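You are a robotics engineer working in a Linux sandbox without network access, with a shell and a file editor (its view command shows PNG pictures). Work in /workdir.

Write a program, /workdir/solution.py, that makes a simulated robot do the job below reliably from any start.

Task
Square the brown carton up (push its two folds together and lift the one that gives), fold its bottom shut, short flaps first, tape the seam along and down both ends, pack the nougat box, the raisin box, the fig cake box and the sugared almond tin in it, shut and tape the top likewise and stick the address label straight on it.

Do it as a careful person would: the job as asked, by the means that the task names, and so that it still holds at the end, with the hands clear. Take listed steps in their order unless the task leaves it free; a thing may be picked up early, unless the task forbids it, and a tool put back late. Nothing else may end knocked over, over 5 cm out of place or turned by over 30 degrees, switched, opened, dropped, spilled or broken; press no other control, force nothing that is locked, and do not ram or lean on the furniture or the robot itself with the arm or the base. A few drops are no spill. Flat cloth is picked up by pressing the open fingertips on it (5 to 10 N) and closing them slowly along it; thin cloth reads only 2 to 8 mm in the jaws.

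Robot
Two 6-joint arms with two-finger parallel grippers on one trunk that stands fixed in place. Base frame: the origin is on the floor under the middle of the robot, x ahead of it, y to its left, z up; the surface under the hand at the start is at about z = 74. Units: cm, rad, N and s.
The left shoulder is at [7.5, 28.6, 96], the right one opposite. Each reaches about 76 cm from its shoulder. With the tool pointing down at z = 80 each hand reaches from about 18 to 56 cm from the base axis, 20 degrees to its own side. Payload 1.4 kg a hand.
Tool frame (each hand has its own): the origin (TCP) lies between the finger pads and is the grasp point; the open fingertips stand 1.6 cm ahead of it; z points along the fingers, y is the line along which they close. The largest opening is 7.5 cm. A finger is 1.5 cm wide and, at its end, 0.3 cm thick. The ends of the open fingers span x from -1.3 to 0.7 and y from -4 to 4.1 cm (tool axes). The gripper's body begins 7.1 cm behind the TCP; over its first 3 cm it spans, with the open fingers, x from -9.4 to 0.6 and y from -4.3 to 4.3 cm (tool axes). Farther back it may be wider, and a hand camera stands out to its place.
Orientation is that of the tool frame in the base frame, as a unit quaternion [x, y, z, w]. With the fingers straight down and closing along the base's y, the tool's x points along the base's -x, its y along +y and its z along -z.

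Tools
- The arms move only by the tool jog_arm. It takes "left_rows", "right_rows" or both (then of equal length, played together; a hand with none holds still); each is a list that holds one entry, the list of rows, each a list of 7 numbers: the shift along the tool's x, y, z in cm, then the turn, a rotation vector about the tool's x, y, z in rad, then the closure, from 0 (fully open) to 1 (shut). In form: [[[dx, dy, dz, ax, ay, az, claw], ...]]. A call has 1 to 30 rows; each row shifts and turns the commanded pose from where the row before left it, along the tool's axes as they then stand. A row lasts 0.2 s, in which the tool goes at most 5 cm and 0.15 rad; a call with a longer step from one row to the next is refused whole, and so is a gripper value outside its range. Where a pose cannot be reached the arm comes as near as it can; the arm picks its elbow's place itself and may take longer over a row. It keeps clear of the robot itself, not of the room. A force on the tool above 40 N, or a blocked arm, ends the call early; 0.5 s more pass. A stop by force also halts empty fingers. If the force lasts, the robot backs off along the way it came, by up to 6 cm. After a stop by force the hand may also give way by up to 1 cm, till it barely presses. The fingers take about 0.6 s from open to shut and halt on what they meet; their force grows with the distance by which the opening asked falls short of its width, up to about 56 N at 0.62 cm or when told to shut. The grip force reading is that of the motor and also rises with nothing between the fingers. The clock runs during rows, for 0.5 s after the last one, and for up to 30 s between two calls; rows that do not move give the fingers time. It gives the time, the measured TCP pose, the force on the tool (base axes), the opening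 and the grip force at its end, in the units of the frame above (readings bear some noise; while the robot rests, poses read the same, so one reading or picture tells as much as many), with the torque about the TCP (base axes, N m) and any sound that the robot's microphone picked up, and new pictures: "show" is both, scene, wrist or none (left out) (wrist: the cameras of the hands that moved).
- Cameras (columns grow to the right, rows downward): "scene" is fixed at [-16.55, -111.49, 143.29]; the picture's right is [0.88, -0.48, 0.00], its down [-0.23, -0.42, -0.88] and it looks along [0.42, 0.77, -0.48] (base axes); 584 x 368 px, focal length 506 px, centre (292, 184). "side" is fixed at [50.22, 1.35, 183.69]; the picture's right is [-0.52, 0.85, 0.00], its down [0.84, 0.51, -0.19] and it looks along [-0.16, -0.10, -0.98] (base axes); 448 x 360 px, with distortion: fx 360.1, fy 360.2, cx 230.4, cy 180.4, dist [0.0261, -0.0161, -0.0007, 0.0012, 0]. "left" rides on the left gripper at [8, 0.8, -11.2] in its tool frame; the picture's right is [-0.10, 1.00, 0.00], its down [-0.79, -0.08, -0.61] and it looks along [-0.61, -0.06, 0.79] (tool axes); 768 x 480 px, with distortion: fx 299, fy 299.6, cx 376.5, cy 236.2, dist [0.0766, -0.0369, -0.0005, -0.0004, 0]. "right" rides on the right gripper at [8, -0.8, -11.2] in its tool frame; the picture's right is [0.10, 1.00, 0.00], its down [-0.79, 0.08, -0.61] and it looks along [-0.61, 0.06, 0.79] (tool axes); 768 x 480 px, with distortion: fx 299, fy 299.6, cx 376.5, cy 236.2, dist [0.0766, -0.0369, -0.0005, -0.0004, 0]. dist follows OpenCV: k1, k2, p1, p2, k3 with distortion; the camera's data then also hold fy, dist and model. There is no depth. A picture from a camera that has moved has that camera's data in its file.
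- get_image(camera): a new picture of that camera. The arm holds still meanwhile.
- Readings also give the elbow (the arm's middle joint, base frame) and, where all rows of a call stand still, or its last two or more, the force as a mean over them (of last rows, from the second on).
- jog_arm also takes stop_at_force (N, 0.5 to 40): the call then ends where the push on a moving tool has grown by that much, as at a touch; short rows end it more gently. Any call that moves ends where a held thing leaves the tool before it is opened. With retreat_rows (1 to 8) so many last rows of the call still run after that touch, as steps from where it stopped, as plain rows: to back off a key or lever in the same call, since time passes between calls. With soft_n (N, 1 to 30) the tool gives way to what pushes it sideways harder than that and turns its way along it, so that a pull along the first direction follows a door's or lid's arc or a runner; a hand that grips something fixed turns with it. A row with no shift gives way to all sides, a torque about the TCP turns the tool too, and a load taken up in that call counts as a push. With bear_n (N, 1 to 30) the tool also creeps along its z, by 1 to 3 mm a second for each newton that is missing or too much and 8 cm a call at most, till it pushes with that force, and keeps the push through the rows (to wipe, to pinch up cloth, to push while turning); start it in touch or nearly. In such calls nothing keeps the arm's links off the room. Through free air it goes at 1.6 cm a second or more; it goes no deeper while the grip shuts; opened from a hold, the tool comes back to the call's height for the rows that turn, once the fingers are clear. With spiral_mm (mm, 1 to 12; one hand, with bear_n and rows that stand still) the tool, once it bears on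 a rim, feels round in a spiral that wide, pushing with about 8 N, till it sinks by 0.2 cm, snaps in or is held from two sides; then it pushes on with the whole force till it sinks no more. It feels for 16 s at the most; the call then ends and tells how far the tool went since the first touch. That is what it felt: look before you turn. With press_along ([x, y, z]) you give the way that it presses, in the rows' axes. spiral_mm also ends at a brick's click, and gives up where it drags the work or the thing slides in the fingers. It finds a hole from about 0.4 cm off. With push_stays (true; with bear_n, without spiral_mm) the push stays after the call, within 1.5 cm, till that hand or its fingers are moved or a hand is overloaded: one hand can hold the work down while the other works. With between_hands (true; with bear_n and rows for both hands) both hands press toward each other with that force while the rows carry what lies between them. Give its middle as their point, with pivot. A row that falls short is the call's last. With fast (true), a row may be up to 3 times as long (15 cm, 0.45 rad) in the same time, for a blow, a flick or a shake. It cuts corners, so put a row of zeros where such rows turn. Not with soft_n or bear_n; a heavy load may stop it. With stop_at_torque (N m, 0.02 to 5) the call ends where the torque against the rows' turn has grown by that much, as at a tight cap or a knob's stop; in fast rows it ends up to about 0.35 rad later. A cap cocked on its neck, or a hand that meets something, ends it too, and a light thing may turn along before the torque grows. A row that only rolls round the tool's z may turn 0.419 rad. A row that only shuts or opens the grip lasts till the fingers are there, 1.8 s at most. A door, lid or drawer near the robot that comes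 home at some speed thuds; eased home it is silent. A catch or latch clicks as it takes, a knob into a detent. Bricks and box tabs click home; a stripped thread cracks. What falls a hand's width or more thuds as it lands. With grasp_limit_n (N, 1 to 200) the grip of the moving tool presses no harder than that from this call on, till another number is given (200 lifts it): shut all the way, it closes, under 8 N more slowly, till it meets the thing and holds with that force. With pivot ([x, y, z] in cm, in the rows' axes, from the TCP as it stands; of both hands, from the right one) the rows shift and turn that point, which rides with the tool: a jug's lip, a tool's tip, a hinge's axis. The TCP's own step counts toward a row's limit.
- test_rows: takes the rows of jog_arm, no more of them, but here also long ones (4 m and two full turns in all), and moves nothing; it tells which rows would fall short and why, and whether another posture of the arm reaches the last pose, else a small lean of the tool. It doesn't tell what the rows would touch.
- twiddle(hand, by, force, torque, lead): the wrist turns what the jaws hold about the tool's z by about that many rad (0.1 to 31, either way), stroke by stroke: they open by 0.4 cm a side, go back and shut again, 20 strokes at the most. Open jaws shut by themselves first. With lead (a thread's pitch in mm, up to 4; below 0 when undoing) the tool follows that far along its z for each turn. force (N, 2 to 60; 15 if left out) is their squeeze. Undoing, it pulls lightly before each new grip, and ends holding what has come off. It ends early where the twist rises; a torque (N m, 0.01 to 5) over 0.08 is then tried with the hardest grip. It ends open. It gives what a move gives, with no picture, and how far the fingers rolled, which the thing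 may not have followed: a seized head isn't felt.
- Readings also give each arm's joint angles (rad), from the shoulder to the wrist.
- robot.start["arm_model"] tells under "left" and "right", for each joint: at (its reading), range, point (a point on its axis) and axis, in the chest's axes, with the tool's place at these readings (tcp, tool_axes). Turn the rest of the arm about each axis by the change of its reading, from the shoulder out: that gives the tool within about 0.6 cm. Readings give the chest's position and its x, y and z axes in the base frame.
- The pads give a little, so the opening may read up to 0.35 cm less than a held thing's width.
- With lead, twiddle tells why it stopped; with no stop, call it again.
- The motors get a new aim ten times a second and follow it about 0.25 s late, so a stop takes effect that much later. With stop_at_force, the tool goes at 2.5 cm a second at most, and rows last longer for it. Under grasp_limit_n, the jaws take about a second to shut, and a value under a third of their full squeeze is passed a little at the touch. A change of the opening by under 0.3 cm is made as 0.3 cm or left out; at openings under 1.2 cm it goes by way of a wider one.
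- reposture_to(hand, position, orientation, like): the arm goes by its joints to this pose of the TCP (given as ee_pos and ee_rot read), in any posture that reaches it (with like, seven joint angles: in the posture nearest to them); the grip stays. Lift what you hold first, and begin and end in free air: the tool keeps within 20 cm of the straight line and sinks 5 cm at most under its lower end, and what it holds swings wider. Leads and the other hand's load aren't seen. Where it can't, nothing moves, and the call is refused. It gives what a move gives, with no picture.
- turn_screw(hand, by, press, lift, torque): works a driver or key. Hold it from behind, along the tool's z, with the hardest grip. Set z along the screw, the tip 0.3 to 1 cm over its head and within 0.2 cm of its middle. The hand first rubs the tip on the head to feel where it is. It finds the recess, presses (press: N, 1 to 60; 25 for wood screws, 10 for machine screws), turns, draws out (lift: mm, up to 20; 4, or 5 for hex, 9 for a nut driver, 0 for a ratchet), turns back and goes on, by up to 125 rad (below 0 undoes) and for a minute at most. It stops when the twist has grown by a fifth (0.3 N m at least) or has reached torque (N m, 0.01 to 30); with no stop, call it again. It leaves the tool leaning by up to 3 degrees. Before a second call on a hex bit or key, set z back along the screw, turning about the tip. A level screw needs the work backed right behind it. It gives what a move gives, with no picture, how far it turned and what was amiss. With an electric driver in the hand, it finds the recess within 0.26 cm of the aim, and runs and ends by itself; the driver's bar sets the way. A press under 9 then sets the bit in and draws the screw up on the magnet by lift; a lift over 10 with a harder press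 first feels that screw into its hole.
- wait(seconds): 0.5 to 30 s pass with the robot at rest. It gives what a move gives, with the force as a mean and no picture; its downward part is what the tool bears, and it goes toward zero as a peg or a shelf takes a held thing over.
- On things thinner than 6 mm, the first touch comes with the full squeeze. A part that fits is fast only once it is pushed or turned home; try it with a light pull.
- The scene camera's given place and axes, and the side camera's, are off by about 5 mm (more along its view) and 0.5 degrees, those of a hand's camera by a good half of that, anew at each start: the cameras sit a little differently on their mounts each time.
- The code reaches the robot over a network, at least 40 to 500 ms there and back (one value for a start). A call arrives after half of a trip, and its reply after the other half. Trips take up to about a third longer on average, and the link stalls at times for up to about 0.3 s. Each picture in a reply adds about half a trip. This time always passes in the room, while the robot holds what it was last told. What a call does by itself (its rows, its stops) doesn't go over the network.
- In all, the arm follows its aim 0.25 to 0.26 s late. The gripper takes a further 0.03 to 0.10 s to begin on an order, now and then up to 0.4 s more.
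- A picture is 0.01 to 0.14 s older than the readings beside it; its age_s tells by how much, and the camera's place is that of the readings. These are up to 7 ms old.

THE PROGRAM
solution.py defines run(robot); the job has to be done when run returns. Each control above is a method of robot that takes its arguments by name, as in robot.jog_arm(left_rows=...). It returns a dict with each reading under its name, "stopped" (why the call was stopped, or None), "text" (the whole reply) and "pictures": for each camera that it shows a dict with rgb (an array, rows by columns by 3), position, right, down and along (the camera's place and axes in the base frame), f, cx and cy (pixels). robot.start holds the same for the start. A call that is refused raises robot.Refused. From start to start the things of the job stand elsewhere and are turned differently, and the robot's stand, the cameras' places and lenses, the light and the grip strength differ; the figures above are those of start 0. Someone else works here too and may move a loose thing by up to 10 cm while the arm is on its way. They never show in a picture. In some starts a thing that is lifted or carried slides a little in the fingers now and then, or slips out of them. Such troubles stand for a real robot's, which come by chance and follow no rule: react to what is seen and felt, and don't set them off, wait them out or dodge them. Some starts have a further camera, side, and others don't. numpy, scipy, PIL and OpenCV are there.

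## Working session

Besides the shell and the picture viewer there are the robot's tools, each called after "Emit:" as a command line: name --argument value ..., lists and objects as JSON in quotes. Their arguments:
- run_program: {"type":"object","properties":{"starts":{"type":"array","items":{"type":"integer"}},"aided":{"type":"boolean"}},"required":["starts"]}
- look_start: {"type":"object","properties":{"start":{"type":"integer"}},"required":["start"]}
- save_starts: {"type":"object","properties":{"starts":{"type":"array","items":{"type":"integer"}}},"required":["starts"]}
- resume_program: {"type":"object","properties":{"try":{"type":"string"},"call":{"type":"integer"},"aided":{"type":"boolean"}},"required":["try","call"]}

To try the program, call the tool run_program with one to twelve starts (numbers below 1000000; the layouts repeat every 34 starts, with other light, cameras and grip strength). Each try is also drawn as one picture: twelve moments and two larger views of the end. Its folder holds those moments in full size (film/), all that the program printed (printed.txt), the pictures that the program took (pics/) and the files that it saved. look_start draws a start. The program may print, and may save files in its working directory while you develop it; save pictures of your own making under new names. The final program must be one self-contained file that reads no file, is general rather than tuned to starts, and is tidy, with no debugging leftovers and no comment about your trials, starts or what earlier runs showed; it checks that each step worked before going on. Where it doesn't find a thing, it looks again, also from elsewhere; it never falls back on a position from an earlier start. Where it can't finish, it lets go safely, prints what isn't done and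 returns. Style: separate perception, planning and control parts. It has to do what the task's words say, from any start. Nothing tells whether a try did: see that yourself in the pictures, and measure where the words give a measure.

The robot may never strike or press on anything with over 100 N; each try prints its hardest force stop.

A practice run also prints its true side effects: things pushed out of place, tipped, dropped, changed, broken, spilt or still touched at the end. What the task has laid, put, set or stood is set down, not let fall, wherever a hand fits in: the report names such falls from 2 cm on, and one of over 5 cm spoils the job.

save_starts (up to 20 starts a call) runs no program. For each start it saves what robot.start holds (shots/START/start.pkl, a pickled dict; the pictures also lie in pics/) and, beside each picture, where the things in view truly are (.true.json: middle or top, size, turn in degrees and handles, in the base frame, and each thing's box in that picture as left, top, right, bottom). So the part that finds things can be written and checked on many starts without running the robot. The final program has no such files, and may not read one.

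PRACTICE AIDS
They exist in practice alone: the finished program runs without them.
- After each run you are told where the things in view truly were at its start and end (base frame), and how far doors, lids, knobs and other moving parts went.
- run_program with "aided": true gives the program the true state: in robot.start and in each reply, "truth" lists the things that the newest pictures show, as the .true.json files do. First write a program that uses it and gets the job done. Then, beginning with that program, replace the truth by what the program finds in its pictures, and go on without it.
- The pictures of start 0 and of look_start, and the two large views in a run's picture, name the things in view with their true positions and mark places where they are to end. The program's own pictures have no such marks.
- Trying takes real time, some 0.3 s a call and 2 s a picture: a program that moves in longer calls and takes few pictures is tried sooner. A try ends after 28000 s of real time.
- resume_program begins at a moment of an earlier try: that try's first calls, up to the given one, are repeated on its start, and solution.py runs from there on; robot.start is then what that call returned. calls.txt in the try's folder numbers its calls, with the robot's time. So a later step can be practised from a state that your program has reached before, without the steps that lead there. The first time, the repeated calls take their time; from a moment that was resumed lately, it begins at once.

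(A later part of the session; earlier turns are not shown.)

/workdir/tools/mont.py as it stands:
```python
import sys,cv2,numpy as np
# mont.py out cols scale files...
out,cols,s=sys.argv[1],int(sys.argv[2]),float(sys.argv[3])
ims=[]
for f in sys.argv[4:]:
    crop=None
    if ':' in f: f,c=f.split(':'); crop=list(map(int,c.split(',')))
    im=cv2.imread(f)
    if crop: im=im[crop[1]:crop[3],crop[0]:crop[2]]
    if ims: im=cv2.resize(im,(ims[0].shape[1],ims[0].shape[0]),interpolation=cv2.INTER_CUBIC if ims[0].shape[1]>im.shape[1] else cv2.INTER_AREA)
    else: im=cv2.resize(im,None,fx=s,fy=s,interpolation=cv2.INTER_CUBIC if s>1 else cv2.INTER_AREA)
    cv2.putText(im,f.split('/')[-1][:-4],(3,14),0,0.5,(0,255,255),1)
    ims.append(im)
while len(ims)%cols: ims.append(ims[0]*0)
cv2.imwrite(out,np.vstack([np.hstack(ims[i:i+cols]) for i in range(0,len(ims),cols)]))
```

```bash
cd /workdir; cat dev/base.py dev/rig.py dev/debug.py
```

```text
import math
import re

import cv2
import numpy as np
from scipy import ndimage, optimize
from scipy.spatial.transform import Rotation

X, Y, Z = np.eye(3)
TABLE = 74.0
HANDS = ('left', 'right')


def vec(*a):
    return np.array(a, float)


def unit(v):
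    v = np.asarray(v, float)
    return v / np.linalg.norm(v)


def rot(axis, degrees):
    return Rotation.from_rotvec(unit(axis) * math.radians(degrees)).as_matrix()


def rotvec(R):
    return Rotation.from_matrix(R).as_rotvec()


def from_rotvec(v):
    return Rotation.from_rotvec(v).as_matrix()


def wrap(degrees, period=360.0):
    return (degrees + period / 2) % period - period / 2


def heading(v):
    return math.degrees(math.atan2(v[1], v[0]))


def aim(z, x_hint):
    """Orientation with the given z axis and its x axis as near to the hint as can be."""
    z = unit(z)
    x = unit(np.asarray(x_hint, float) - z * (np.asarray(x_hint, float) @ z))
    return np.column_stack([x, np.cross(z, x), z])


def down(yaw=0.0, tilt=0.0, lean=0.0):
    """Tool facing yaw with the fingers down, then swung forward by tilt and to its left by lean."""
    return rot(Z, yaw) @ rot(Y, -tilt) @ rot(X, lean) @ np.diag([-1.0, 1.0, -1.0])


class Pose:
    """A rigid transform."""

    def __init__(self, p=(0, 0, 0), R=None):
        self.p = np.array(p, float)
        self.R = np.eye(3) if R is None else np.array(R, float)

    def __matmul__(self, other):
        if isinstance(other, Pose):
            return Pose(self.R @ other.p + self.p, self.R @ other.R)
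        return np.asarray(other, float) @ self.R.T + self.p

    def inv(self):
        return Pose(-self.R.T @ self.p, self.R.T)

    def shifted(self, d):
        return Pose(self.p + d, self.R)

    def ahead(self, distance):
        return self.shifted(self.R[:, 2] * distance)

    def turned(self, axis, degrees, about=None):
        about = self.p if about is None else np.asarray(about, float)
        R = rot(axis, degrees)
        return Pose(R @ (self.p - about) + about, R @ self.R)

    def toward(self, other, t):
        return Pose(self.p + (other.p - self.p) * t, self.R @ from_rotvec(rotvec(self.R.T @ other.R) * t))

    def gap(self, other):
        """Distance (cm) and angle (rad) to another pose."""
        return np.linalg.norm(other.p - self.p), np.linalg.norm(rotvec(self.R.T @ other.R))


class Camera:
    """A picture with the pinhole model and pose of the camera that took it."""

    def __init__(self, picture):
        self.rgb = picture.get('rgb')
        u, _, vt = np.linalg.svd(np.column_stack([picture['right'], picture['down'], picture['along']]))
        self.pose = Pose(picture['position'], u @ vt)
        self.f = vec(picture['f'], picture.get('fy', picture['f']))
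        self.c = vec(picture['cx'], picture['cy'])
        self.dist = np.array(picture.get('dist', np.zeros(5)), float)

    def rays(self, uv):
        K = np.array([[self.f[0], 0, self.c[0]], [0, self.f[1], self.c[1]], [0, 0, 1]])
        n = cv2.undistortPoints(np.array(uv, float).reshape(-1, 1, 2), K, self.dist).reshape(-1, 2)
        return np.c_[n, np.ones(len(n))] @ self.pose.R.T

    def on_level(self, uv, z):
        r = self.rays(uv)
        return self.pose.p + r * ((z - self.pose.p[2]) / r[:, 2])[:, None]

    def project(self, points, pose=None):
        """Pixels of the points; those behind the camera or far off its axis get -1000."""
        pose = pose or self.pose
        c = (np.asarray(points, float).reshape(-1, 3) - pose.p) @ pose.R
        n = c[:, :2] / np.maximum(c[:, 2:], 1e-6)
        r2 = (n ** 2).sum(1)
        bad = (c[:, 2] < 1.0) | (r2 > 2.4)
        r2[bad], n[bad] = 0, 0
        k1, k2, p1, p2, k3 = self.dist
        x, y = n.T
        gain = 1 + r2 * (k1 + r2 * (k2 + r2 * k3))
        uv = np.c_[x * gain + 2 * p1 * x * y + p2 * (r2 + 2 * x * x),
                   y * gain + p1 * (r2 + 2 * y * y) + 2 * p2 * x * y] * self.f + self.c
        uv[bad] = -1000
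        return uv


# ---- arm kinematics
ARM_BASE = {'left': vec(6, 30, 96), 'right': vec(6, -30, 96)}
UPPER_ARM, FOREARM, FOREARM_BEND = 26.4, math.hypot(24.5, 6.0), math.atan2(6.0, 24.5)
JOINT_LOW = vec(-2.58, -1.53, 0.04, -1.53, -1.53, -2.05)
JOINT_HIGH = vec(2.58, 2.05, 3.05, 1.53, 1.53, 2.05)
TOOL_DOWN = np.diag([-1.0, 1.0, -1.0])


def solve_arm(hand, pose):
    """Joint angles (yaw, three pitches, side swing, roll), their least margin to a limit, and the joints' places."""
    base = ARM_BASE[hand]
    wrist = pose @ vec(-4.4, 0, -16.63)
    yaw = math.atan2(wrist[1] - base[1], wrist[0] - base[0])
    c, s = math.cos(yaw), math.sin(yaw)
    M = np.array([[c, s, 0], [-s, c, 0], [0, 0, 1]]) @ pose.R @ TOOL_DOWN
    pitch, swing, roll = math.atan2(M[0, 2], M[2, 2]), -math.asin(np.clip(M[1, 2], -1, 1)), math.atan2(M[1, 0], M[1, 1])
    out = vec(c, s, 0)
    shoulder = base + 2 * out
    joint4 = wrist + 7.4 * (out * math.sin(pitch) + Z * math.cos(pitch))
    r, h = (joint4 - shoulder) @ out, joint4[2] - shoulder[2]
    span = math.hypot(r, h)
    cos_bend = (span ** 2 - UPPER_ARM ** 2 - FOREARM ** 2) / (2 * UPPER_ARM * FOREARM)
    bend = math.acos(np.clip(cos_bend, -1, 1))
    lean = math.atan2(r, h) - math.atan2(FOREARM * math.sin(bend), UPPER_ARM + FOREARM * math.cos(bend))
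    elbow_angle = bend + FOREARM_BEND
    q = vec(yaw, lean, elbow_angle, (pitch - lean - elbow_angle + 2 * math.pi) % (2 * math.pi) - math.pi, swing, roll)
    margin = min((q - JOINT_LOW).min(), (JOINT_HIGH - q).min(), (UPPER_ARM + FOREARM - 0.3 - span) / 10)
    elbow = shoulder + UPPER_ARM * (out * math.sin(lean) + Z * math.cos(lean))
    return q, margin, np.array([shoulder, elbow, joint4, wrist])


def joint_axes(hand, q):
    """Axes of the six joints, a point on each, and the tool's pose."""
    R = rot(Z, math.degrees(q[0]))
    side, out = R[:, 1], R[:, 0]
    shoulder = ARM_BASE[hand] + 2 * out
    elbow = shoulder + UPPER_ARM * (out * math.sin(q[1]) + Z * math.cos(q[1]))
    a = q[1] + q[2] - FOREARM_BEND
    joint4 = elbow + FOREARM * (out * math.sin(a) + Z * math.cos(a))
    R = R @ from_rotvec(Y * (q[1] + q[2] + q[3] - math.pi))
    wrist, swing_axis = joint4 - 7.4 * R[:, 2], R[:, 0]
    R = R @ from_rotvec(X * q[4]) @ from_rotvec(Z * q[5])
    tool = Pose(wrist, R @ TOOL_DOWN) @ Pose((4.4, 0, 16.63))
    return (np.array([Z, side, side, side, swing_axis, R[:, 2]]),
            np.array([ARM_BASE[hand], shoulder, elbow, joint4, wrist, wrist]), tool)


def arm_spheres(hand, pose):
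    """Centres and radii of spheres that cover the arm from its elbow on."""
    shoulder, elbow, joint4, wrist = solve_arm(hand, pose)[2]
    motor = np.cross(unit(wrist - joint4), unit(np.cross(Z, wrist - shoulder)))
    centres = [*(pose @ np.array([[-0.4, 0, -1], [-3.6, 0, -5.6], [-3.5, 0, -10.5]])), wrist, wrist + 4.8 * motor, joint4,
               0.7 * joint4 + 0.3 * elbow, 0.35 * joint4 + 0.65 * elbow]
    return np.array(centres), vec(1.0, 2.6, 4.6, 4.7, 4.7, 6.0, 3.5, 3.7)


def arms_apart(left, right):
    """The room (cm) between the two arms."""
    (a, r), (b, _) = arm_spheres('left', left), arm_spheres('right', right)
    return (np.linalg.norm(a[:, None] - b, axis=-1) - r[:, None] - r).min()


JOINT_STIFFNESS = vec(80, 80, 80, 10, 10, 10) * 100
TIP = vec(-0.25, 0, 1.6)


def tip_at(point, R):
    """The pose that has the fingertips at the point."""
    return Pose(np.asarray(point, float) - R @ TIP, R)


class Push:
    """A pose at which the tool is to exert a force (base axes) at a point of its own (tool axes)."""

    def __init__(self, pose, force=(0, 0, 0), point=TIP):
        self.pose, self.force, self.point = pose, np.array(force, float), np.array(point, float)

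    def torques(self, hand):
        """The joint torques, lessened where the command would lie so far off that the arm counts as blocked."""
        axes, origins, _ = joint_axes(hand, solve_arm(hand, self.pose)[0])
        levers = np.cross(axes, self.pose @ self.point - origins)
        torques = levers @ self.force
        return torques * min(1.0, 9.8 / max(np.linalg.norm(torques / JOINT_STIFFNESS @ levers), 1e-6))


class Arm:
    """One arm's wanted state, and the command that brings its soft, rubbing joints there."""

    def __init__(self, hand, pose, claw):
        self.hand, self.claw = hand, claw
        self.goal = self.cmd = self.at = pose
        self.torque, self.drift, self.trim = np.zeros(6), np.zeros(6), np.zeros(3)

    def plan(self, states):
        """Adds to each (pose, torque, claw) the command and the way in which each joint last moved."""
        last, drift, out = solve_arm(self.hand, self.goal)[0], self.drift, []
        place, trim = self.goal.p, self.trim
        for pose, torque, claw in states:
            q = solve_arm(self.hand, pose)[0]
            drift, last = np.clip(drift + (q - last) / 0.004, -1, 1), q
            reach = np.linalg.norm((pose.p - ARM_BASE[self.hand])[:2])
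            friction = vec(0.004, 0.006 + 0.0002 * reach, 0.009, 0.007, 0.008, 0.006)
            offset = friction * drift + torque / JOINT_STIFFNESS
            place, trim = pose.p, trim * math.exp(-np.linalg.norm(pose.p - place) / 15)
            command = joint_axes(self.hand, q + offset)[2] @ joint_axes(self.hand, q)[2].inv() @ pose
            out.append((pose, torque, claw, command.shifted(trim), drift, trim))
        return out

    def forget(self):
        """The robot has set its command to where the tool is."""
        self.goal = self.cmd = self.at
        self.torque, self.drift, self.trim = np.zeros(6), np.zeros(6), np.zeros(3)


class Rig:
    """Both arms and the cameras: turns waypoints into rows and keeps the newest readings."""

    def __init__(self, robot):
        self.robot = robot
        self.cameras, self.arms, self.short = {}, {}, []
        self.take(robot.start)
        self.arms = {h: Arm(h, self.at[h], float(np.clip(1 - self.gap[h] / 7.5, 0, 1))) for h in HANDS}

    def take(self, reply):
        self.reply = reply
        if 'left_ee_pos' in reply:
            self.at = {h: Pose(reply[h + '_ee_pos'], Rotation.from_quat(reply[h + '_ee_rot']).as_matrix()) for h in HANDS}
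            self.force = {h: np.array(reply[h + '_contact_force'], float) for h in HANDS}
            self.gap = {h: reply[h + '_finger_gap'] for h in HANDS}
            for h, arm in self.arms.items():
                arm.at = self.at[h]
        for name, picture in (reply.get('pictures') or {}).items():
            self.cameras[name] = Camera(picture)
        return reply

    def call(self, name, **args):
        return self.take(getattr(self.robot, name)(**args))

    def look(self, name):
        self.call('get_image', camera=name)
        return self.cameras[name]

    def goal(self, hand):
        return self.arms[hand].goal

    def move(self, left=None, right=None, speed=12.0, spin=0.5, show='none', rest=0, **options):
        """Follow waypoints (a Pose or Push, a claw value, or a pair of both); True if the whole way was gone."""
        ways = {h: w if isinstance(w, list) else [w] for h, w in zip(HANDS, (left, right)) if w is not None}
        track = {h: [(self.arms[h].goal, self.arms[h].torque, self.arms[h].claw)] for h in ways}
        for i in range(max(len(w) for w in ways.values())):
            ends, n = {}, 1
            for h, way in ways.items():
                first = pose, torque, claw = track[h][-1]
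                for part in (way[i] if isinstance(way[i], tuple) else (way[i],)) if i < len(way) else ():
                    if isinstance(part, (Pose, Push)):
                        pose, torque = (part, np.zeros(6)) if isinstance(part, Pose) else (part.pose, part.torques(h))
                    else:
                        claw = float(part)
                distance, angle = first[0].gap(pose)
                strain = abs((torque - first[1]) / JOINT_STIFFNESS).max()
                n = max(n, *(math.ceil(v - 1e-6) for v in (5 * distance / speed, 5 * angle / spin, strain / 0.02)))
                ends[h] = first, (pose, torque, claw)
            for h, (a, b) in ends.items():
                track[h] += [(a[0].toward(b[0], k / n), a[1] + (b[1] - a[1]) * k / n, b[2]) for k in range(1, n + 1)]
        plans = {h: self.arms[h].plan(t[1:] + t[-1:] * rest) for h, t in track.items()}
        self.split_long_rows(plans)
        count = len(next(iter(plans.values())))
        size = math.ceil(count / math.ceil(count / 30))
        return all(self.play({h: p[i:i + size] for h, p in plans.items()}, show if i + size >= count else 'none', options)
                   for i in range(0, count, size))

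    def split_long_rows(self, plans):
        i = 0
        while i < len(next(iter(plans.values()))):
            before = {h: p[i - 1][3] if i else self.arms[h].cmd for h, p in plans.items()}
            if any(d > 4.9 or a > 0.148 for d, a in (before[h].gap(p[i][3]) for h, p in plans.items())):
                for h, p in plans.items():
                    p.insert(i, (*p[i][:3], before[h].toward(p[i][3], 0.5), *p[i][4:]))
            else:
                i += 1

    def play(self, plans, show, options):
        rows = {}
        for h, plan in plans.items():
            commands = [self.arms[h].cmd] + [s[3] for s in plan]
            steps = [a.inv() @ b for a, b in zip(commands, commands[1:])]
            rows[h + '_rows'] = [[[*map(float, d.p), *map(float, rotvec(d.R)), s[2]] for d, s in zip(steps, plan)]]
        reply = self.call('jog_arm', show=show, **rows, **options)
        stopped = reply['stopped'] or ''
        self.short = [h for h in plans if h + ' hand out of reach' in reply['text']]
        for h, plan in plans.items():
            arm = self.arms[h]
            arm.goal, arm.torque, arm.claw, arm.cmd, arm.drift, arm.trim = plan[-1]
            if stopped or h in self.short:
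                arm.forget()
        return not stopped and not self.short

    def error(self, hand):
        """How far the fingertips are from where they should be."""
        return self.goal(hand) @ TIP - self.at[hand] @ TIP

    def settle(self, *hands, show='none', within=0.15, tries=2):
        """In free air: trim the commands till the tools stand at their goals."""
        for _ in range(tries):
            off = [h for h in hands if np.linalg.norm(self.error(h)) > within]
            if not off:
                break
            for h in off:
                self.arms[h].trim = self.arms[h].trim + self.error(h)
            self.move(show=show, rest=1, **{h: () for h in off})

    def feel(self, hand, way, reach, step=0.4, lag=0.6, force=5.0):
        """Creep along a straight line till something holds the tool back; gives the pose on that line, or None."""
        way, start, before = unit(way), self.goal(hand), self.force[hand]
        for i in range(1, math.ceil(reach / step) + 1):
            error = self.error(hand)
            if error @ way < 0.6 * lag:
                self.arms[hand].trim = self.arms[hand].trim + 0.7 * (error - way * (error @ way))
            went = self.move(**{hand: start.shifted(way * step * i)}, speed=2.5, rest=1)
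            behind = self.error(hand) @ way
            if not went:
                return None if self.short else self.at[hand]
            if behind > lag or (before - self.force[hand]) @ way > force:
                return self.goal(hand).shifted(-way * behind)
        return None


import json, pickle, time, base64, zlib
np.set_printoptions(precision=2, suppress=True, linewidth=200)
LOG = []
TRUTH = {}
_take = Rig.take
_call = Rig.call
CALLS = [0]
def _dtake(self, reply):
    for t in reply.get('truth') or []:
        TRUTH[t['name'].replace('brown carton ', '').replace('brown carton', 'front wall')] = dict(t, t=reply.get('time'), call=CALLS[0])
    return _take(self, reply)
def _dcall(self, name, **args):
    CALLS[0] += 1
    r = _call(self, name, **args)
    LOG.append(dict({k: v for k, v in r.items() if k != 'pictures'}, call=CALLS[0], name=name, args=args, cams={c: {k: v for k, v in p.items() if k != 'rgb'} for c, p in (r.get('pictures') or {}).items()}))
    for k, v in r.items():
        if 'out of reach' in k: print('!! #%d' % CALLS[0], k[:5], str(v)[:110])
    if r.get('stopped'): print('!! #%d' % CALLS[0], r['stopped'][:130])
    for c, p in (r.get('pictures') or {}).items():
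        cv2.imwrite('c%03d_%s.png' % (CALLS[0], c), p['rgb'][:, :, ::-1])
        json.dump({k: np.asarray(v).tolist() for k, v in p.items() if k != 'rgb'}, open('c%03d_%s.json' % (CALLS[0], c), 'w'))
    return r
Rig.take = _dtake
Rig.call = _dcall
def ang(n):
    t = TRUTH.get(n)
    return '  ? ' if t is None else ('%4.0f' % t['now'] + ('' if t['call'] == CALLS[0] else '~'))
def note(rig, s='', hands=HANDS):
    f = TRUTH.get('front wall', {}) if TRUTH.get('front wall', {}).get('call') == CALLS[0] else {}
    hs = ' '.join('%s%s e%s F%s' % (h[0], rig.at[h].p.round(1), (rig.at[h].p - rig.goal(h).p).round(1), rig.force[h].round(0)) for h in hands)
    print('#%d %s W%s B%s T%s %s | %s %s' % (CALLS[0], s, ang('left wall'), ''.join(ang(a + ' bottom flap') for a in ('left', 'right', 'front', 'back')),
        ''.join(ang(a + ' top flap') for a in ('left', 'right', 'front', 'back')), ('C%s y%s t%s' % (f.get('centre'), f.get('yaw'), f.get('tilt')) if f else 'L%s' % TRUTH.get('left wall', {}).get('centre')), hs, ''))
def dump():
    pickle.dump(LOG, open('log.pkl', 'wb'))
STATES = {}
def _flat(v):
    if isinstance(v, Pose): return ('POSE', v.p, v.R)
    if isinstance(v, dict): return {k: _flat(x) for k, x in v.items()}
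    if isinstance(v, list): return [_flat(x) for x in v]
    return v
def _unflat(v):
    if isinstance(v, tuple) and len(v) == 3 and isinstance(v[0], str) and v[0] == 'POSE': return Pose(v[1], v[2])
    if isinstance(v, dict): return {k: _unflat(x) for k, x in v.items()}
    if isinstance(v, list): return [_unflat(x) for x in v]
    return v
def mark(rig, name, **extra):
    STATES[name] = dict(call=CALLS[0], arms={h: _flat(vars(rig.arms[h])) for h in HANDS}, truth=dict(TRUTH), **_flat(extra))
    pickle.dump(STATES, open('states.pkl', 'wb'))
    print('== mark', name, 'call', CALLS[0])
def restore(rig):
    if not RESUME: return None
    s = pickle.loads(zlib.decompress(base64.b64decode(RESUME)))
    s = _unflat(s)
    for h in HANDS: vars(rig.arms[h]).update(s['arms'][h])
    CALLS[0] = s['call']
    for k, v in s['truth'].items(): TRUTH.setdefault(k, v)
    return s
def run(robot):
    rig = Rig(robot)
    try:
        experiment(rig, restore(rig))
    except Exception:
        import traceback; traceback.print_exc()
    dump()
def at_point(point, R, own):
    return Pose(np.asarray(point, float) - R @ own, R)
def cs(a): return math.cos(math.radians(a)), math.sin(math.radians(a))
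def grip(gam, u=-19.5, flip=0):
    z = vec(math.sin(math.radians(gam)), 0, -math.cos(math.radians(gam)))
    return Pose((u, 4.4, -0.6), aim(z, vec(1, 0, 1) * (1 if flip else -1)))
def gun(p, psi, phi):
    s = vec(*cs(psi), 0); c, sn = cs(phi); u = -s * sn - Z * c; w = np.cross(Z, s)
    return Pose(p, np.column_stack([u, np.cross(w, u), w]))
def eye_pose(eye, target, off=12, hint=None):
    """tool pose with the camera at eye and the target `off` degrees from tool z"""
    d = unit(np.asarray(target, float) - eye)
    R = aim(d, -Z if hint is None else hint) @ rot(Y, off)
    return Pose(np.asarray(eye, float) - R @ vec(8, 0, -11.2), R)
```

```bash
cd /workdir; cat runs/030_start8/solution.py | sed -n '/^def experiment/,$p' | head -120; echo ------; cat runs/028_start8/solution.py | sed -n '/^def eye_pose/,$p' | head -150; echo -----; cat dev/exp.py; cat tools/mk.py tools/v.py tools/common.py
```

```text
def experiment(rig, s):
    hx, A, B = 40.7, 6.2, -15.9
    g = 3.5
    own = vec(-0.25, g / 2, 1.6)
    for h in HANDS: rig.arms[h].trim = np.zeros(3)
    RR = lambda t: rot(Y, -t) @ down(90)
    pin = vec(36.2, -18, 74.4)
    rig.move(right=tip_at(pin, RR(42)), left=rig.goal('left').shifted(Z), speed=2.5)
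    RA = lambda lean, yaw=0: rot(Z, yaw) @ rot(X, -lean) @ down(0, 8)
    xa = hx + 1.5
    U = lambda y, z, lean=32, yaw=0: at_point((xa, y, z), RA(lean, yaw), own)
    rig.move(right=Push(tip_at(pin, RR(42)), (0, 0, -18)), left=[rig.goal('left').shifted(Z * 3), (U(A + 1.5, 78), 1 - g / 7.5), U(A + 1.5, 75.3)], rest=1, show='wrist'); note(rig, 'pin')
    P = rig.feel('left', -Z, 2, step=0.3, force=3.5); note(rig, 'floor %s' % (P @ own), ['left'])
    rig.move(left=P.shifted(Z * 0.3), rest=1)
    P = rig.feel('left', -Y, 4, force=3.5); note(rig, 'fold', ['left']); rig.look('left')
    _, y0, z = P @ own; print(y0, z)
    def Q(a, lean, fa, fn, dr=0, yaw=0):
        c, sn = cs(a); r = 22.2 + dr
        return Push(U(y0 - 22.2 + r * c, z + r * sn, lean, yaw), vec(0, -sn, c) * fn - vec(0, c, sn) * fa, own)
    rig.move(left=Q(0, 32, 3, 0), speed=2.5, rest=1); note(rig, 'push')
    for a, lean, fa, fn, r, yaw in [(5, 42, 3, 1, 0, 0), (12, 58, 3, 1.5, -.3, 5), (22, 66, 2, 2, -1, 15), (40, 66, 1, 2, -2, 20), (65, 60, 0, 2, -3.5, 25)]:
        rig.move(left=Q(a, lean, fa, fn, r, yaw), speed=5, rest=1, show='both'); note(rig, 'open%d' % a)
    mark(rig, 'open', y0=y0, z=z)
------
-----
def experiment(rig, s):
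    G = grip(30)
    G0 = Pose((46.1, -43.6, 76.9), rot(Z, 10)) @ Pose((13.4, -5.25, 0))
    P = G0 @ G
    rig.move(right=[(P.shifted(Z * 12), 0)], speed=20, rest=1); rig.settle('right', show='none'); rig.look('right')
    rig.move(right=P.shifted(Z * 0.2), rest=1); rig.settle('right'); rig.look('right')
    rig.move(right=1, rest=5, show='both'); note(rig, 'grip %.2f' % rig.gap['right'], ['right'])
    rig.move(right=P.shifted(Z * 14), rest=2, show='both'); note(rig, 'up %s' % rig.reply['right_torque'], ['right'])
    H = lambda x, z, phi=60: gun(vec(x, -22, z), 185, phi) @ G
    E = eye_pose(vec(38, 2, 86), vec(49, -22, 77)); print(solve_arm('left', E)[:2], arms_apart(E, H(44, 76)))
    rig.move(right=H(53, 84), left=(E.shifted(Z * 3), 0), rest=2, show='both'); note(rig, 'over %s' % rig.reply['right_torque'])
    mark(rig, 'over')
    own = G.inv().p
    for z in (79, 77.5, 76.5, 75.5, 74.5):
        rig.move(right=H(53, z), speed=4, rest=1); print(z, rig.at['right'] @ own, rig.force['right'], rig.reply['right_torque'])
    rig.look('left')
    F = vec(0, 0, -7)
    for x in (53, 50, 47, 43, 39):
        rig.move(right=Push(H(x, 76), F, own), speed=4, rest=1); print(x, rig.at['right'] @ own, rig.force['right'], rig.reply['right_torque'], TRUTH['back wall']['centre'])
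        if x in (53, 47, 39): rig.look('left')
    mark(rig, 'rolled')
    rig.move(right=H(38, 82), speed=4, rest=1, show='scene'); rig.look('left'); note(rig, 'raised', ['right'])
    print(rig.reply['text'][-600:])
#!/usr/bin/env python3
# mk.py exp.py [run mark] -> solution.py
import sys,pickle,base64,zlib,glob
src=''.join(open(f).read() for f in ['dev/base.py','dev/rig.py','dev/debug.py'])
res=''
if len(sys.argv)>2:
    d=glob.glob('runs/%03d_*'%int(sys.argv[2]))[0]
    s=pickle.load(open(d+'/states.pkl','rb'))[sys.argv[3]]
    res=base64.b64encode(zlib.compress(pickle.dumps(s))).decode(); print('resume',d,s['call'])
open('solution.py','w').write(src+'\nRESUME = %r\n'%res+open(sys.argv[1]).read())
#!/usr/bin/env python3
# v.py run cols scale spec...   spec: 12s (scene) 12l 12r 12d (side), optional :x0,y0,x1,y1 ; 'S','D','L','R' = all of that camera; fN = film frame
import sys,glob,os,subprocess
d=glob.glob('/workdir/runs/%03d_*'%int(sys.argv[1]))[0]
N={'s':'scene','l':'left','r':'right','d':'side'}; fs=[]
for a in sys.argv[4:]:
    a,_,c=a.partition(':'); c=':'+c if c else ''
    if a in 'SDLR': fs+=[f+c for f in sorted(glob.glob(d+'/c*_%s.png'%N[a.lower()]))]
    elif a[0]=='f': fs+=[f+c for f in sorted(glob.glob(d+'/film/%s*.png'%('%02d'%int(a[1:]) if a[1:] else '')))]
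    else: fs.append(d+'/c%03d_%s.png'%(int(a[:-1]),N[a[-1]])+c)
if os.path.exists('/workdir/view/a.png'): os.remove('/workdir/view/a.png')
subprocess.run(['python3','/workdir/tools/mont.py','/workdir/view/a.png',sys.argv[2],sys.argv[3]]+fs)
import sys,json,glob,pickle
sys.path.insert(0,'/workdir/dev')
from base import *
np.set_printoptions(precision=2,suppress=True,linewidth=200)
def rundir(n): return glob.glob('/workdir/runs/%03d_*'%int(n))[0]
def loadcam(path):
    p=json.load(open(path+'.json')); p['rgb']=cv2.imread(path+'.png')[:,:,::-1].copy(); return Camera(p)
def pic(run,n,cam): return loadcam('%s/c%03d_%s'%(rundir(run),n,cam))
def ortho(c,z,x0,x1,y0,y1,s=20,grid=True):
    xs=np.arange(x1,x0,-1/s); ys=np.arange(y1,y0,-1/s)
    G=np.stack([*np.meshgrid(xs,ys,indexing='ij'),np.full((len(xs),len(ys)),z)],-1)
    uv=c.project(G).reshape(len(xs),len(ys),2).astype(np.float32)
    im=cv2.remap(c.rgb[:,:,::-1],uv[...,0],uv[...,1],cv2.INTER_CUBIC)
    if grid:
        for x in range(int(np.ceil(x0/5)*5),int(x1)+1,5):
            r=int((x1-x)*s); cv2.line(im,(0,r),(im.shape[1],r),(0,255,0),1); cv2.putText(im,str(x),(0,r-2),0,.4,(255,0,0))
        for y in range(int(np.ceil(y0/5)*5),int(y1)+1,5):
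            r=int((y1-y)*s); cv2.line(im,(r,0),(r,im.shape[0]),(0,255,0),1); cv2.putText(im,str(y),(r+2,10),0,.4,(255,0,0))
    return im
```

```bash
cd /workdir; cat tools/maps.py; python3 tools/maps.py; cat runs/030_start8/printed.txt
```

```text
import sys; sys.path.insert(0,'/workdir/tools')
from common import *
ims=[]
for s in range(34):
    c=loadcam(f'/workdir/shots/{s}/pics/000_side')
    im=ortho(c,74.5,15,90,-75,50,s=2.4,grid=False)
    for x in (30,40,50,60): cv2.line(im,(0,int((90-x)*2.4)),(6,int((90-x)*2.4)),(0,255,0),1)
    cv2.line(im,(int(50*2.4),0),(int(50*2.4),im.shape[0]),(0,255,0),1)
    for yb in (30,-30): cv2.circle(im,(int((50-yb)*2.4),int(84*2.4)),int(50*2.4),(255,0,0),1)
    cv2.putText(im,str(s),(2,12),0,.5,(0,0,255),2)
    ims.append(im)
ims.append(ims[0]*0)
cv2.imwrite('/workdir/view/a.png',np.vstack([np.hstack(ims[i:i+5]) for i in range(0,35,5)]))
#19 pin W   2 B   0  -0   0 -31 T  -1  ?    1  -1~ C[45.8, -4.8, 74.6] y-87.0 t2 | l[41.6  7.2 77.4] e[-0.1  0.2 -0.2] F[-0. -0.  1.] r[ 35.  -18.2  75.4] e[-0.1  0.1 -0.1] F[-4.  1. 20.] 
#24 floor [42.2   7.7  74.25] W   2 B   0  -0   0 -31 T  -1  ?    1  -1~ C[45.8, -4.8, 74.6] y-87.0 t2 | l[41.4  7.1 76.5] e[-0.3  0.1  0.5] F[-5.  5.  8.] 
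#30 fold W   2 B   0  -0   0 -31 T  -1  ?    1  -1~ C[45.8, -4.8, 74.6] y-87.0 t2 | l[42.   5.1 76.7] e[ 0.3  0.1 -0.1] F[2. 4. 6.] 
5.80585711639495 74.552616596802
#32 push W   2 B   0  -0   0 -31 T  -1  ?    1  -1~ C[45.8, -4.8, 74.6] y-87.0 t2 | l[41.7  4.2 76.8] e[-0.1 -1.  -0. ] F[1. 2. 1.] r[ 35.  -18.2  75.4] e[-0.1  0.1 -0.1] F[-4.  1. 20.] 
#33 open5 W   6 B   0  -0   0 -31 T  -1  ?    1  -1~ C[45.8, -4.8, 75.4] y-87.0 t6 | l[41.3  4.5 78.7] e[-0.4 -0.9 -0.1] F[ 2.  1. -2.] r[ 35.  -18.2  75.4] e[-0.1  0.1 -0.1] F[-4.  1. 21.] 
#34 open12 W  13 B   0  -0   0 -31 T  -1  ?    1  -1~ C[45.8, -5.0, 76.6] y-87.0 t13 | l[41.2  4.7 81.3] e[-0.5 -0.7 -0.1] F[ 0.  1. -1.] r[ 35.  -18.2  75.4] e[-0.1  0.1 -0.1] F[-3.  0. 21.] 
#35 open22 W  15 B   2  -0  -1 -31 T  -1  ?    1  -1~ C[45.8, -5.1, 77.0] y-87.0 t15 | l[41.1  4.6 82.3] e[-0.4  0.7 -2.4] F[ 3.  3. -7.] r[ 35.  -18.2  75.4] e[-0.1  0.1 -0.1] F[-5. -1. 23.] 
#36 open40 W  16 B   3   2  -2 -31 T  -1  ?    1  -1~ C[47.0, -6.0, 78.5] y-89.0 t18 | l[42.8  3.3 84.5] e[ 1.3  3.8 -5.3] F[ 4. 10. -9.] r[ 35.6 -18.2  75.9] e[0.4 0.1 0.3] F[-2. -4. 23.] 
#37 open65 W  52 B   1   2  -1 -30 T  -1  ?    1  -1~ C[47.5, -12.8, 83.1] y-93.0 t52 | l[43.1 -7.7 92.9] e[ 1.5  0.6 -0.9] F[ 2.  3. -3.] r[ 35.2 -19.4  75.4] e[ 0.  -1.2 -0.1] F[-2. -4. 20.] 
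== mark open call 37
```

View /workdir/start0/pics/000_scene.png

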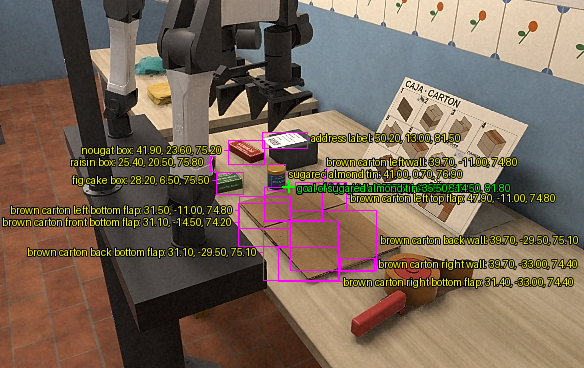

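View /workdir/view/a.png

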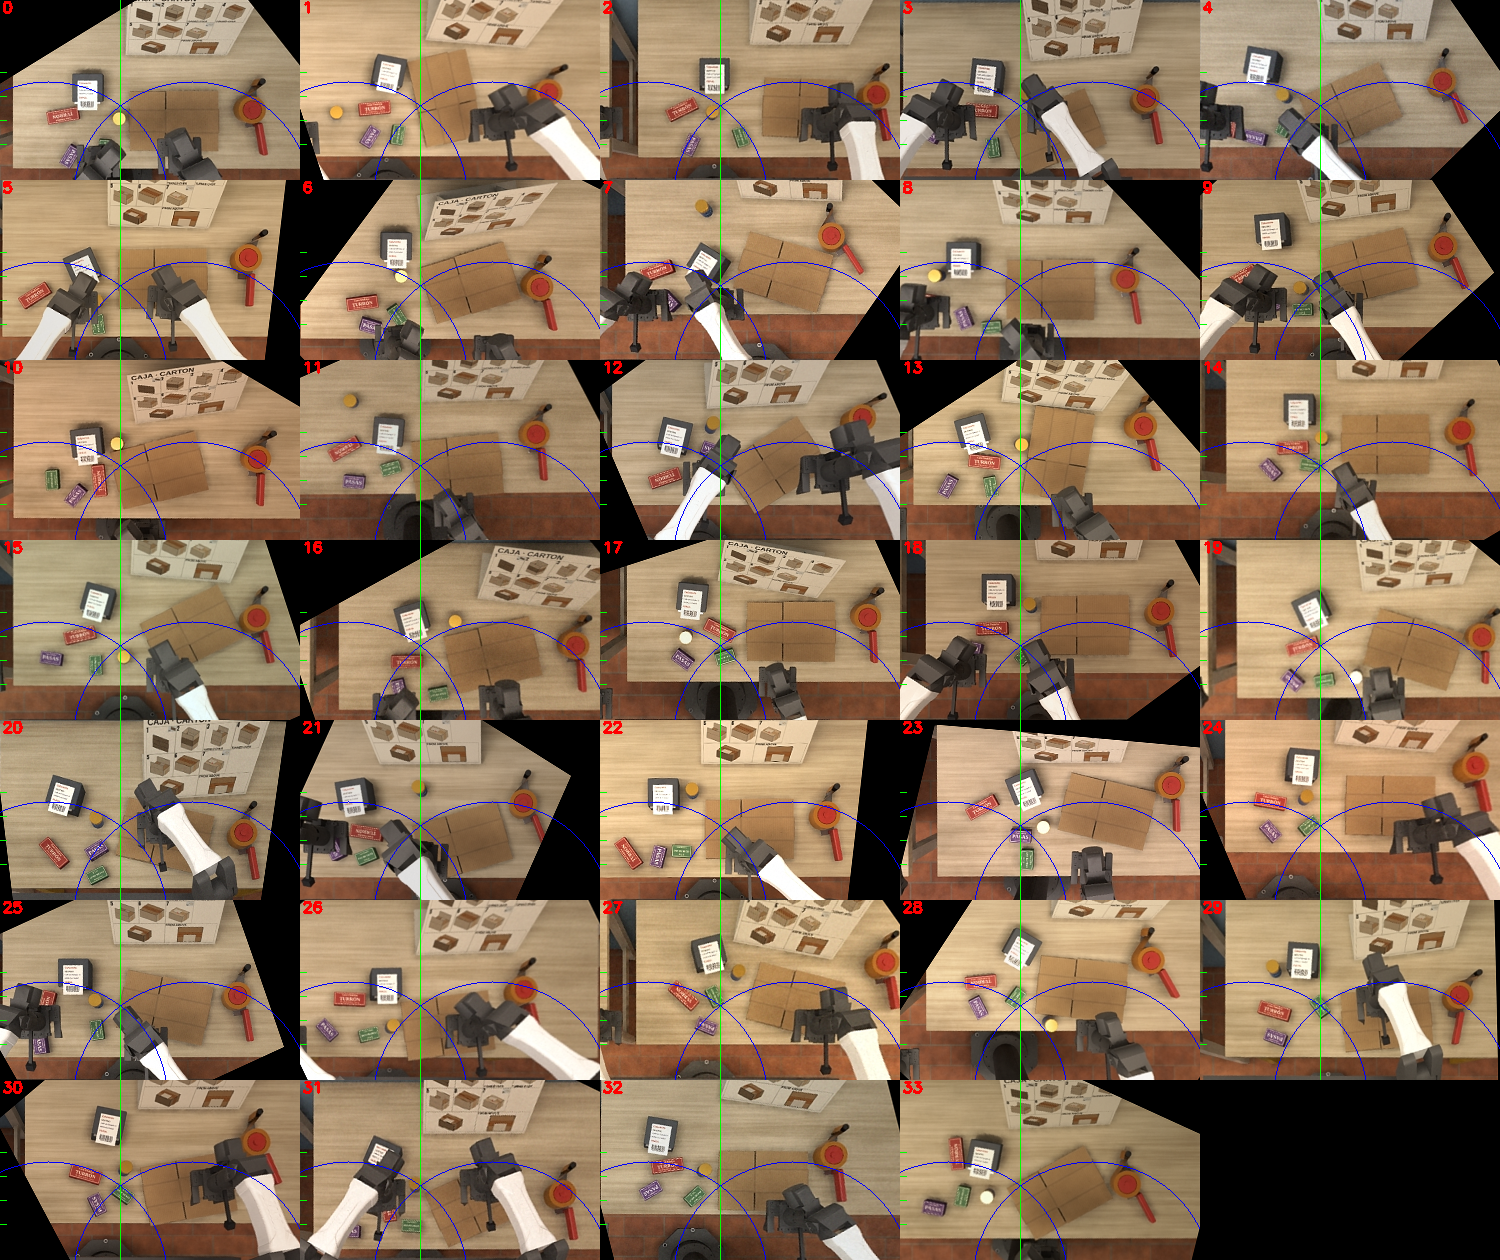

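```bash
cd /workdir; sed -n '/^RESUME/,$p' runs/028_start8/solution.py | cut -c1-260; cat runs/028_start8/printed.txt | cut -c1-260
```

```text
RESUME = ''
def find_floor(rig, h, T, own, z=74.9):
    while z > 73:
        rig.move(**{h: T(z)}, speed=2.5, rest=1); z -= 0.3
        if rig.force[h][2] > 4: break
    return (rig.at[h] @ own)[2]
def skim(rig, h, T, own, want, steps):
    z = want + 0.1
    for x in steps:
        rig.move(**{h: T(x, z)}, speed=2.5, rest=1)
        z += 0.8 * (want - (rig.at[h] @ own)[2])
    return z
def experiment(rig, s):
    hx, A, B = 39.9, 6.5, -15.5
    RL = rot(Z, -55) @ rot(Y, -30) @ down(35)
    RR = lambda t: rot(Y, -t) @ down(90)
    y = B - 2
    press = vec(hx + 7, -14, 75.1)
    own = vec(-0.25, -0.3, 1.6)
    ex = hx - 7.5
    if not s:
        rig.move(left=(tip_at(press + Z * 6, RL), 1), right=(tip_at((hx - 9, y, 86), RR(30)), 1), speed=20)
        rig.move(left=tip_at(press + Z * 1.5, RL), right=tip_at((hx - 9, y, 76.6), RR(32)), rest=1)
        rig.move(left=tip_at(press, RL), speed=2.5, rest=1)
        rig.move(left=Push(tip_at(press, RL), (-2, 0, -16)), rest=1); note(rig, 'press')
        T = lambda x, z, t=32, y=y: at_point((x, y, z), RR(t), own)
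        z0 = find_floor(rig, 'right', lambda z: T(ex - 1.3, z), own)
        z = skim(rig, 'right', T, own, z0 + 0.3, [ex - 1.3, ex - 1, ex - .6, ex - .3]); note(rig, 'near %.2f %.2f' % (z0, z), ['right'])
        def P(a, t, fa, fn, r=7.4, off=0):
            c, sn = cs(a)
            return Push(T(hx - r * c - off * sn, z + r * sn + 0.4 * (1 - c), t), vec(sn, 0, c) * fn + vec(c, 0, -sn) * fa, own)
        rig.move(right=P(0, 32, 5, 0), speed=2.5, rest=1)
        for a, t, fa, fn, r in [(15, 38, 5, 4, 7.4), (30, 42, 4, 6, 7.3), (50, 42, 3, 6.5, 7.2), (70, 42, 1, 6.5, 7)]:
            rig.move(right=P(a, t, fa, fn, r), speed=4, rest=1, show='scene' if a > 60 else 'none'); note(rig, 'lift%d' % a, ['right'])
        pin = vec(hx - 4, B - 2.5, 74.55)
        rig.move(right=[P(45, 42, 0, 0, 7), tip_at(pin + Z * 1.5, RR(42))], speed=6, rest=1, show='scene'); note(rig, 'back', ['right'])
        mark(rig, 'lift')
        rig.move(right=tip_at(pin, RR(42)), left=tip_at(press + Z * 1, RL), speed=2.5)
        RA = lambda lean, yaw=0: down(yaw, 12, -lean)
        xa = hx + 1.5
        rig.move(right=Push(tip_at(pin, RR(42)), (0, 0, -18)), left=[tip_at(press + Z * 3, RL), tip_at((xa, A + 2, 78), RA(32))], rest=1, show='scene'); note(rig, 'pin')
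        U = lambda y, z, lean=32: at_point((xa, y, z), RA(lean), own)
        z1 = find_floor(rig, 'left', lambda z: U(A + 2, z), own)
        z = skim(rig, 'left', U, own, z1 + 0.35, [A + 2, A + 1.4, A + .9, A + .6]); note(rig, 'near %.2f %.2f' % (z1, z), ['left'])
        def Q(a, lean, fa, fn, r=22.2):
            c, sn = cs(a)
            return Push(U(B + r * c, z + r * sn, lean), vec(0, -sn, c) * fn - vec(0, c, sn) * fa, own)
        rig.move(left=Q(0, 32, 4, 0), speed=2.5, rest=1); note(rig, 'push')
        for a, lean, fa, fn, r in [(4, 36, 4, 1, 22.2), (12, 42, 4, 2, 22.1), (25, 48, 3, 3, 22), (45, 50, 2, 3, 21.8)]:
            rig.move(left=Q(a, lean, fa, fn, r), speed=5, rest=1, show='scene'); note(rig, 'open%d' % a)
        mark(rig, 'open')
#4 press W   2 B   0~  -0   0   0 T   0  ?    0   0 C[44.8, -4.6, 74.2] y-90.0 t0 | l[ 45.8 -13.4  77.2] e[-0.4 -0.1  0.8] F[ 0.  3. 16.] r[ 29.8 -17.9  77.9] e[-0.2 -0.2 -0.1] F[0. 0. 1.] 
#11 near 74.41 74.84 W   2 B   0~  -0   0   0 T   0  ?    0   0 C[44.8, -4.6, 74.2] y-90.0 t0 | r[ 30.9 -17.9  75.7] e[-0.1 -0.1 -0.2] F[-1. -0.  1.] 
#13 lift15 W   2 B   0~  -0   0 -12 T  -0  ?    0   0 C[44.8, -4.7, 74.2] y-89.0 t0 | r[ 31.5 -18.2  77.7] e[-0.  -0.4 -0.2] F[-3. -0. -4.] 
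#14 lift30 W   2 B   0~  -0   0 -21 T  -2  ?    3  -2 C[44.9, -4.8, 74.4] y-88.0 t3 | r[ 32.3 -18.4  79.6] e[ 0.  -0.6  0. ] F[-3. -1. -6.] 
#15 lift50 W   2 B   0~  -0   0 -38 T  -2  ?    3  -2 C[45.1, -4.9, 74.4] y-88.0 t3 | r[ 33.9 -18.7  81.5] e[-0.  -0.9  0. ] F[-5. -3. -3.] 
#16 lift70 W   2 B   0~  -0   0 -65 T  -1  ?    1  -1 C[45.1, -4.9, 74.2] y-87.0 t1 | r[ 36.6 -18.5  83.1] e[ 0.4 -0.7  0.4] F[-5. -1. -3.] 
#17 back W   2 B   0~  -0   0 -32 T  -1  ?    1  -1 C[45.1, -4.9, 74.2] y-87.0 t0 | r[ 34.4 -18.6  76.8] e[-0.4 -0.4 -0.5] F[-2.  0.  2.] 
== mark lift call 17
#19 pin W   2 B   0  -0   0 -31 T  -1  ?    1~  -1 C[45.5, -4.7, 74.6] y-87.0 t2 | l[40.7  9.4 79. ] e[-0.2  0.1 -0.2] F[ 2. -1. -1.] r[ 34.8 -18.2  75.5] e[-0.1  0.1 -0.3] F[-2.  1. 19.] 
#27 near 74.50 74.81 W   2 B   0  -0   0 -31 T  -1  ?    1  -1~ C[45.5, -4.7, 74.6] y-87.0 t2 | l[41.   8.1 76.1] e[ 0.1 -0.1  0.1] F[-1.  1.  1.] 
#28 push W   2 B   0  -0   0 -31 T  -1  ?    1  -1~ C[45.5, -4.7, 74.6] y-87.0 t2 | l[40.9  6.4 76.5] e[ 0.  -1.4  0.6] F[-2.  2.  1.] r[ 34.8 -18.2  75.5] e[-0.1  0.1 -0.3] F[-3. -1. 19.] 
#29 open4 W   2 B   0  -0   0 -31 T  -1  ?    1  -1~ C[45.5, -4.7, 74.6] y-87.0 t2 | l[40.9  6.2 78.4] e[-0.  -1.6  1. ] F[ 1. -0.  0.] r[ 34.8 -18.2  75.5] e[-0.1  0.1 -0.3] F[-2. -0. 19.] 
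#30 open12 W   2 B   0  -0   0 -31 T  -1  ?    1  -1~ C[45.5, -4.7, 74.6] y-87.0 t2 | l[40.7  5.8 81.3] e[-0.2 -1.6  1. ] F[ 1. -1. -0.] r[ 34.8 -18.2  75.5] e[-0.1  0.1 -0.3] F[-2.  1. 19.] 
#31 open25 W   2 B   0  -0   0 -31 T  -1  ?    1  -1~ C[45.5, -4.7, 74.6] y-87.0 t2 | l[41.1  4.4 86.1] e[ 0.2 -1.5  1.2] F[ 1.  0. -1.] r[ 34.8 -18.2  75.5] e[-0.1  0.1 -0.3] F[-3.  0. 19.] 
#32 open45 W   2 B   0  -0   0 -31 T  -1  ?    1~  -1 C[45.5, -4.7, 74.6] y-87.0 t2 | l[40.9  0.1 92. ] e[-0.1 -1.2  1.1] F[ 0.  0. -1.] r[ 34.8 -18.2  75.5] e[-0.1  0.1 -0.3] F[-2. -0. 20.] 
== mark open call 32
```

```bash
cd /workdir; ls runs/031_start8 | head -40; cat runs/031_start8/printed.txt | cut -c1-200; python3 tools/v.py 31 2 1 L
```

```text
c002_right.json
c002_right.png
c004_right.json
c004_right.png
c005_right.json
c005_right.png
c005_scene.json
c005_scene.png
c006_right.json
c006_right.png
c006_scene.json
c006_scene.png
c007_left.json
c007_left.png
c007_right.json
c007_right.png
c007_scene.json
c007_scene.png
c013_left.json
c013_left.png
c015_left.json
c015_left.png
c018_left.json
c018_left.png
c021_left.json
c021_left.png
c022_scene.json
c022_scene.png
c023_left.json
c023_left.png
calls.txt
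film
film.png
log.pkl
pics
printed.txt
solution.py
states.pkl
#5 grip 2.18 W   2~ B   0  -0   0~   0 T   0~  -0  ?    0 C[44.7, -4.5, 74.2] y-90.0 t0 | r[ 40.3 -45.9  76.5] e[ 0.1 -0.4  0. ] F[1. 0. 2.] 
#6 up [-0.12, 0.31, -0.03] W   2~ B   0  -0   0~   0 T   0~  -0  ?    0 C[44.7, -4.5, 74.2] y-90.0 t0 | r[ 38.9 -45.2  88.8] e[-1.3  0.3 -1.5] F[ 2. -2. -5.] 
(array([-0.73,  0.61,  1.8 , -0.26, -0.35, -0.22]), np.float64(1.1835833397761517)) 17.415751870778106
#7 over [0.03, 0.35, 0.04] W   2 B   0  -0~   0   0 T   0  -0~   0   0 L[44.7, -1.0, 74.8] | l[ 43.6 -10.2  89.6] e[-0.2  0.2 -0.5] F[-1.  1.  0.] r[ 38.  -22.8  95.6] e[-0.3 -0.1 -2. ] F[ 1. -1. -4.]
== mark over call 7
79 [ 52.06 -22.84  76.9 ] [ 0.3 -1.8 -2.3] [-0.03, 0.12, -0.02]
77.5 [ 52.96 -22.56  76.8 ] [-0.7 -0.3  0. ] [-0.06, -0.09, -0.11]
76.5 [ 53.52 -22.32  76.71] [-0.2 -0.5  0.4] [-0.02, -0.2, -0.1]
75.5 [ 54.1  -22.16  76.69] [ 0.2 -0.1  0.4] [-0.03, -0.3, -0.14]
74.5 [ 54.5  -21.86  76.58] [ 0.2 -0.3  2.6] [-0.06, -0.54, -0.1]
53 [ 53.79 -22.61  76.06] [ 0.9 -0.2  4.5] [0.01, -1.23, -0.13] [44.7, -19.5, 74.9]
50 [ 50.93 -22.94  76.01] [1.4 0.  4.2] [0.07, -1.18, -0.05] [44.7, -19.5, 74.9]
47 [ 47.84 -23.    75.88] [ 2.2 -0.8  4.1] [0.06, -1.22, -0.01] [44.7, -19.5, 74.9]
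43 [ 43.71 -22.79  75.66] [ 1.  -0.5  3.9] [0.03, -1.17, -0.05] [44.7, -19.5, 74.9]
!! #20 right row 3 (row 3: the arm would meet the robot's body; short by 0.4 cm and 0.0 rad)
39 [ 41.5  -22.85  75.53] [ 0.5 -0.6  3.5] [0.07, -1.03, -0.03] [44.7, -19.5, 74.9]
== mark rolled call 21
!! #22 right row 1 (row 1: the arm would meet the robot's body; short by 0.7 cm and 0.0 rad)
#23 raised W   2 B   0   0  -0   0 T   0  -0~  -0   0 L[44.7, -1.0, 75.3] | r[ 26.2 -23.   88.8] e[0. 0. 0.] F[ 2. -1.  4.] 
taken
```

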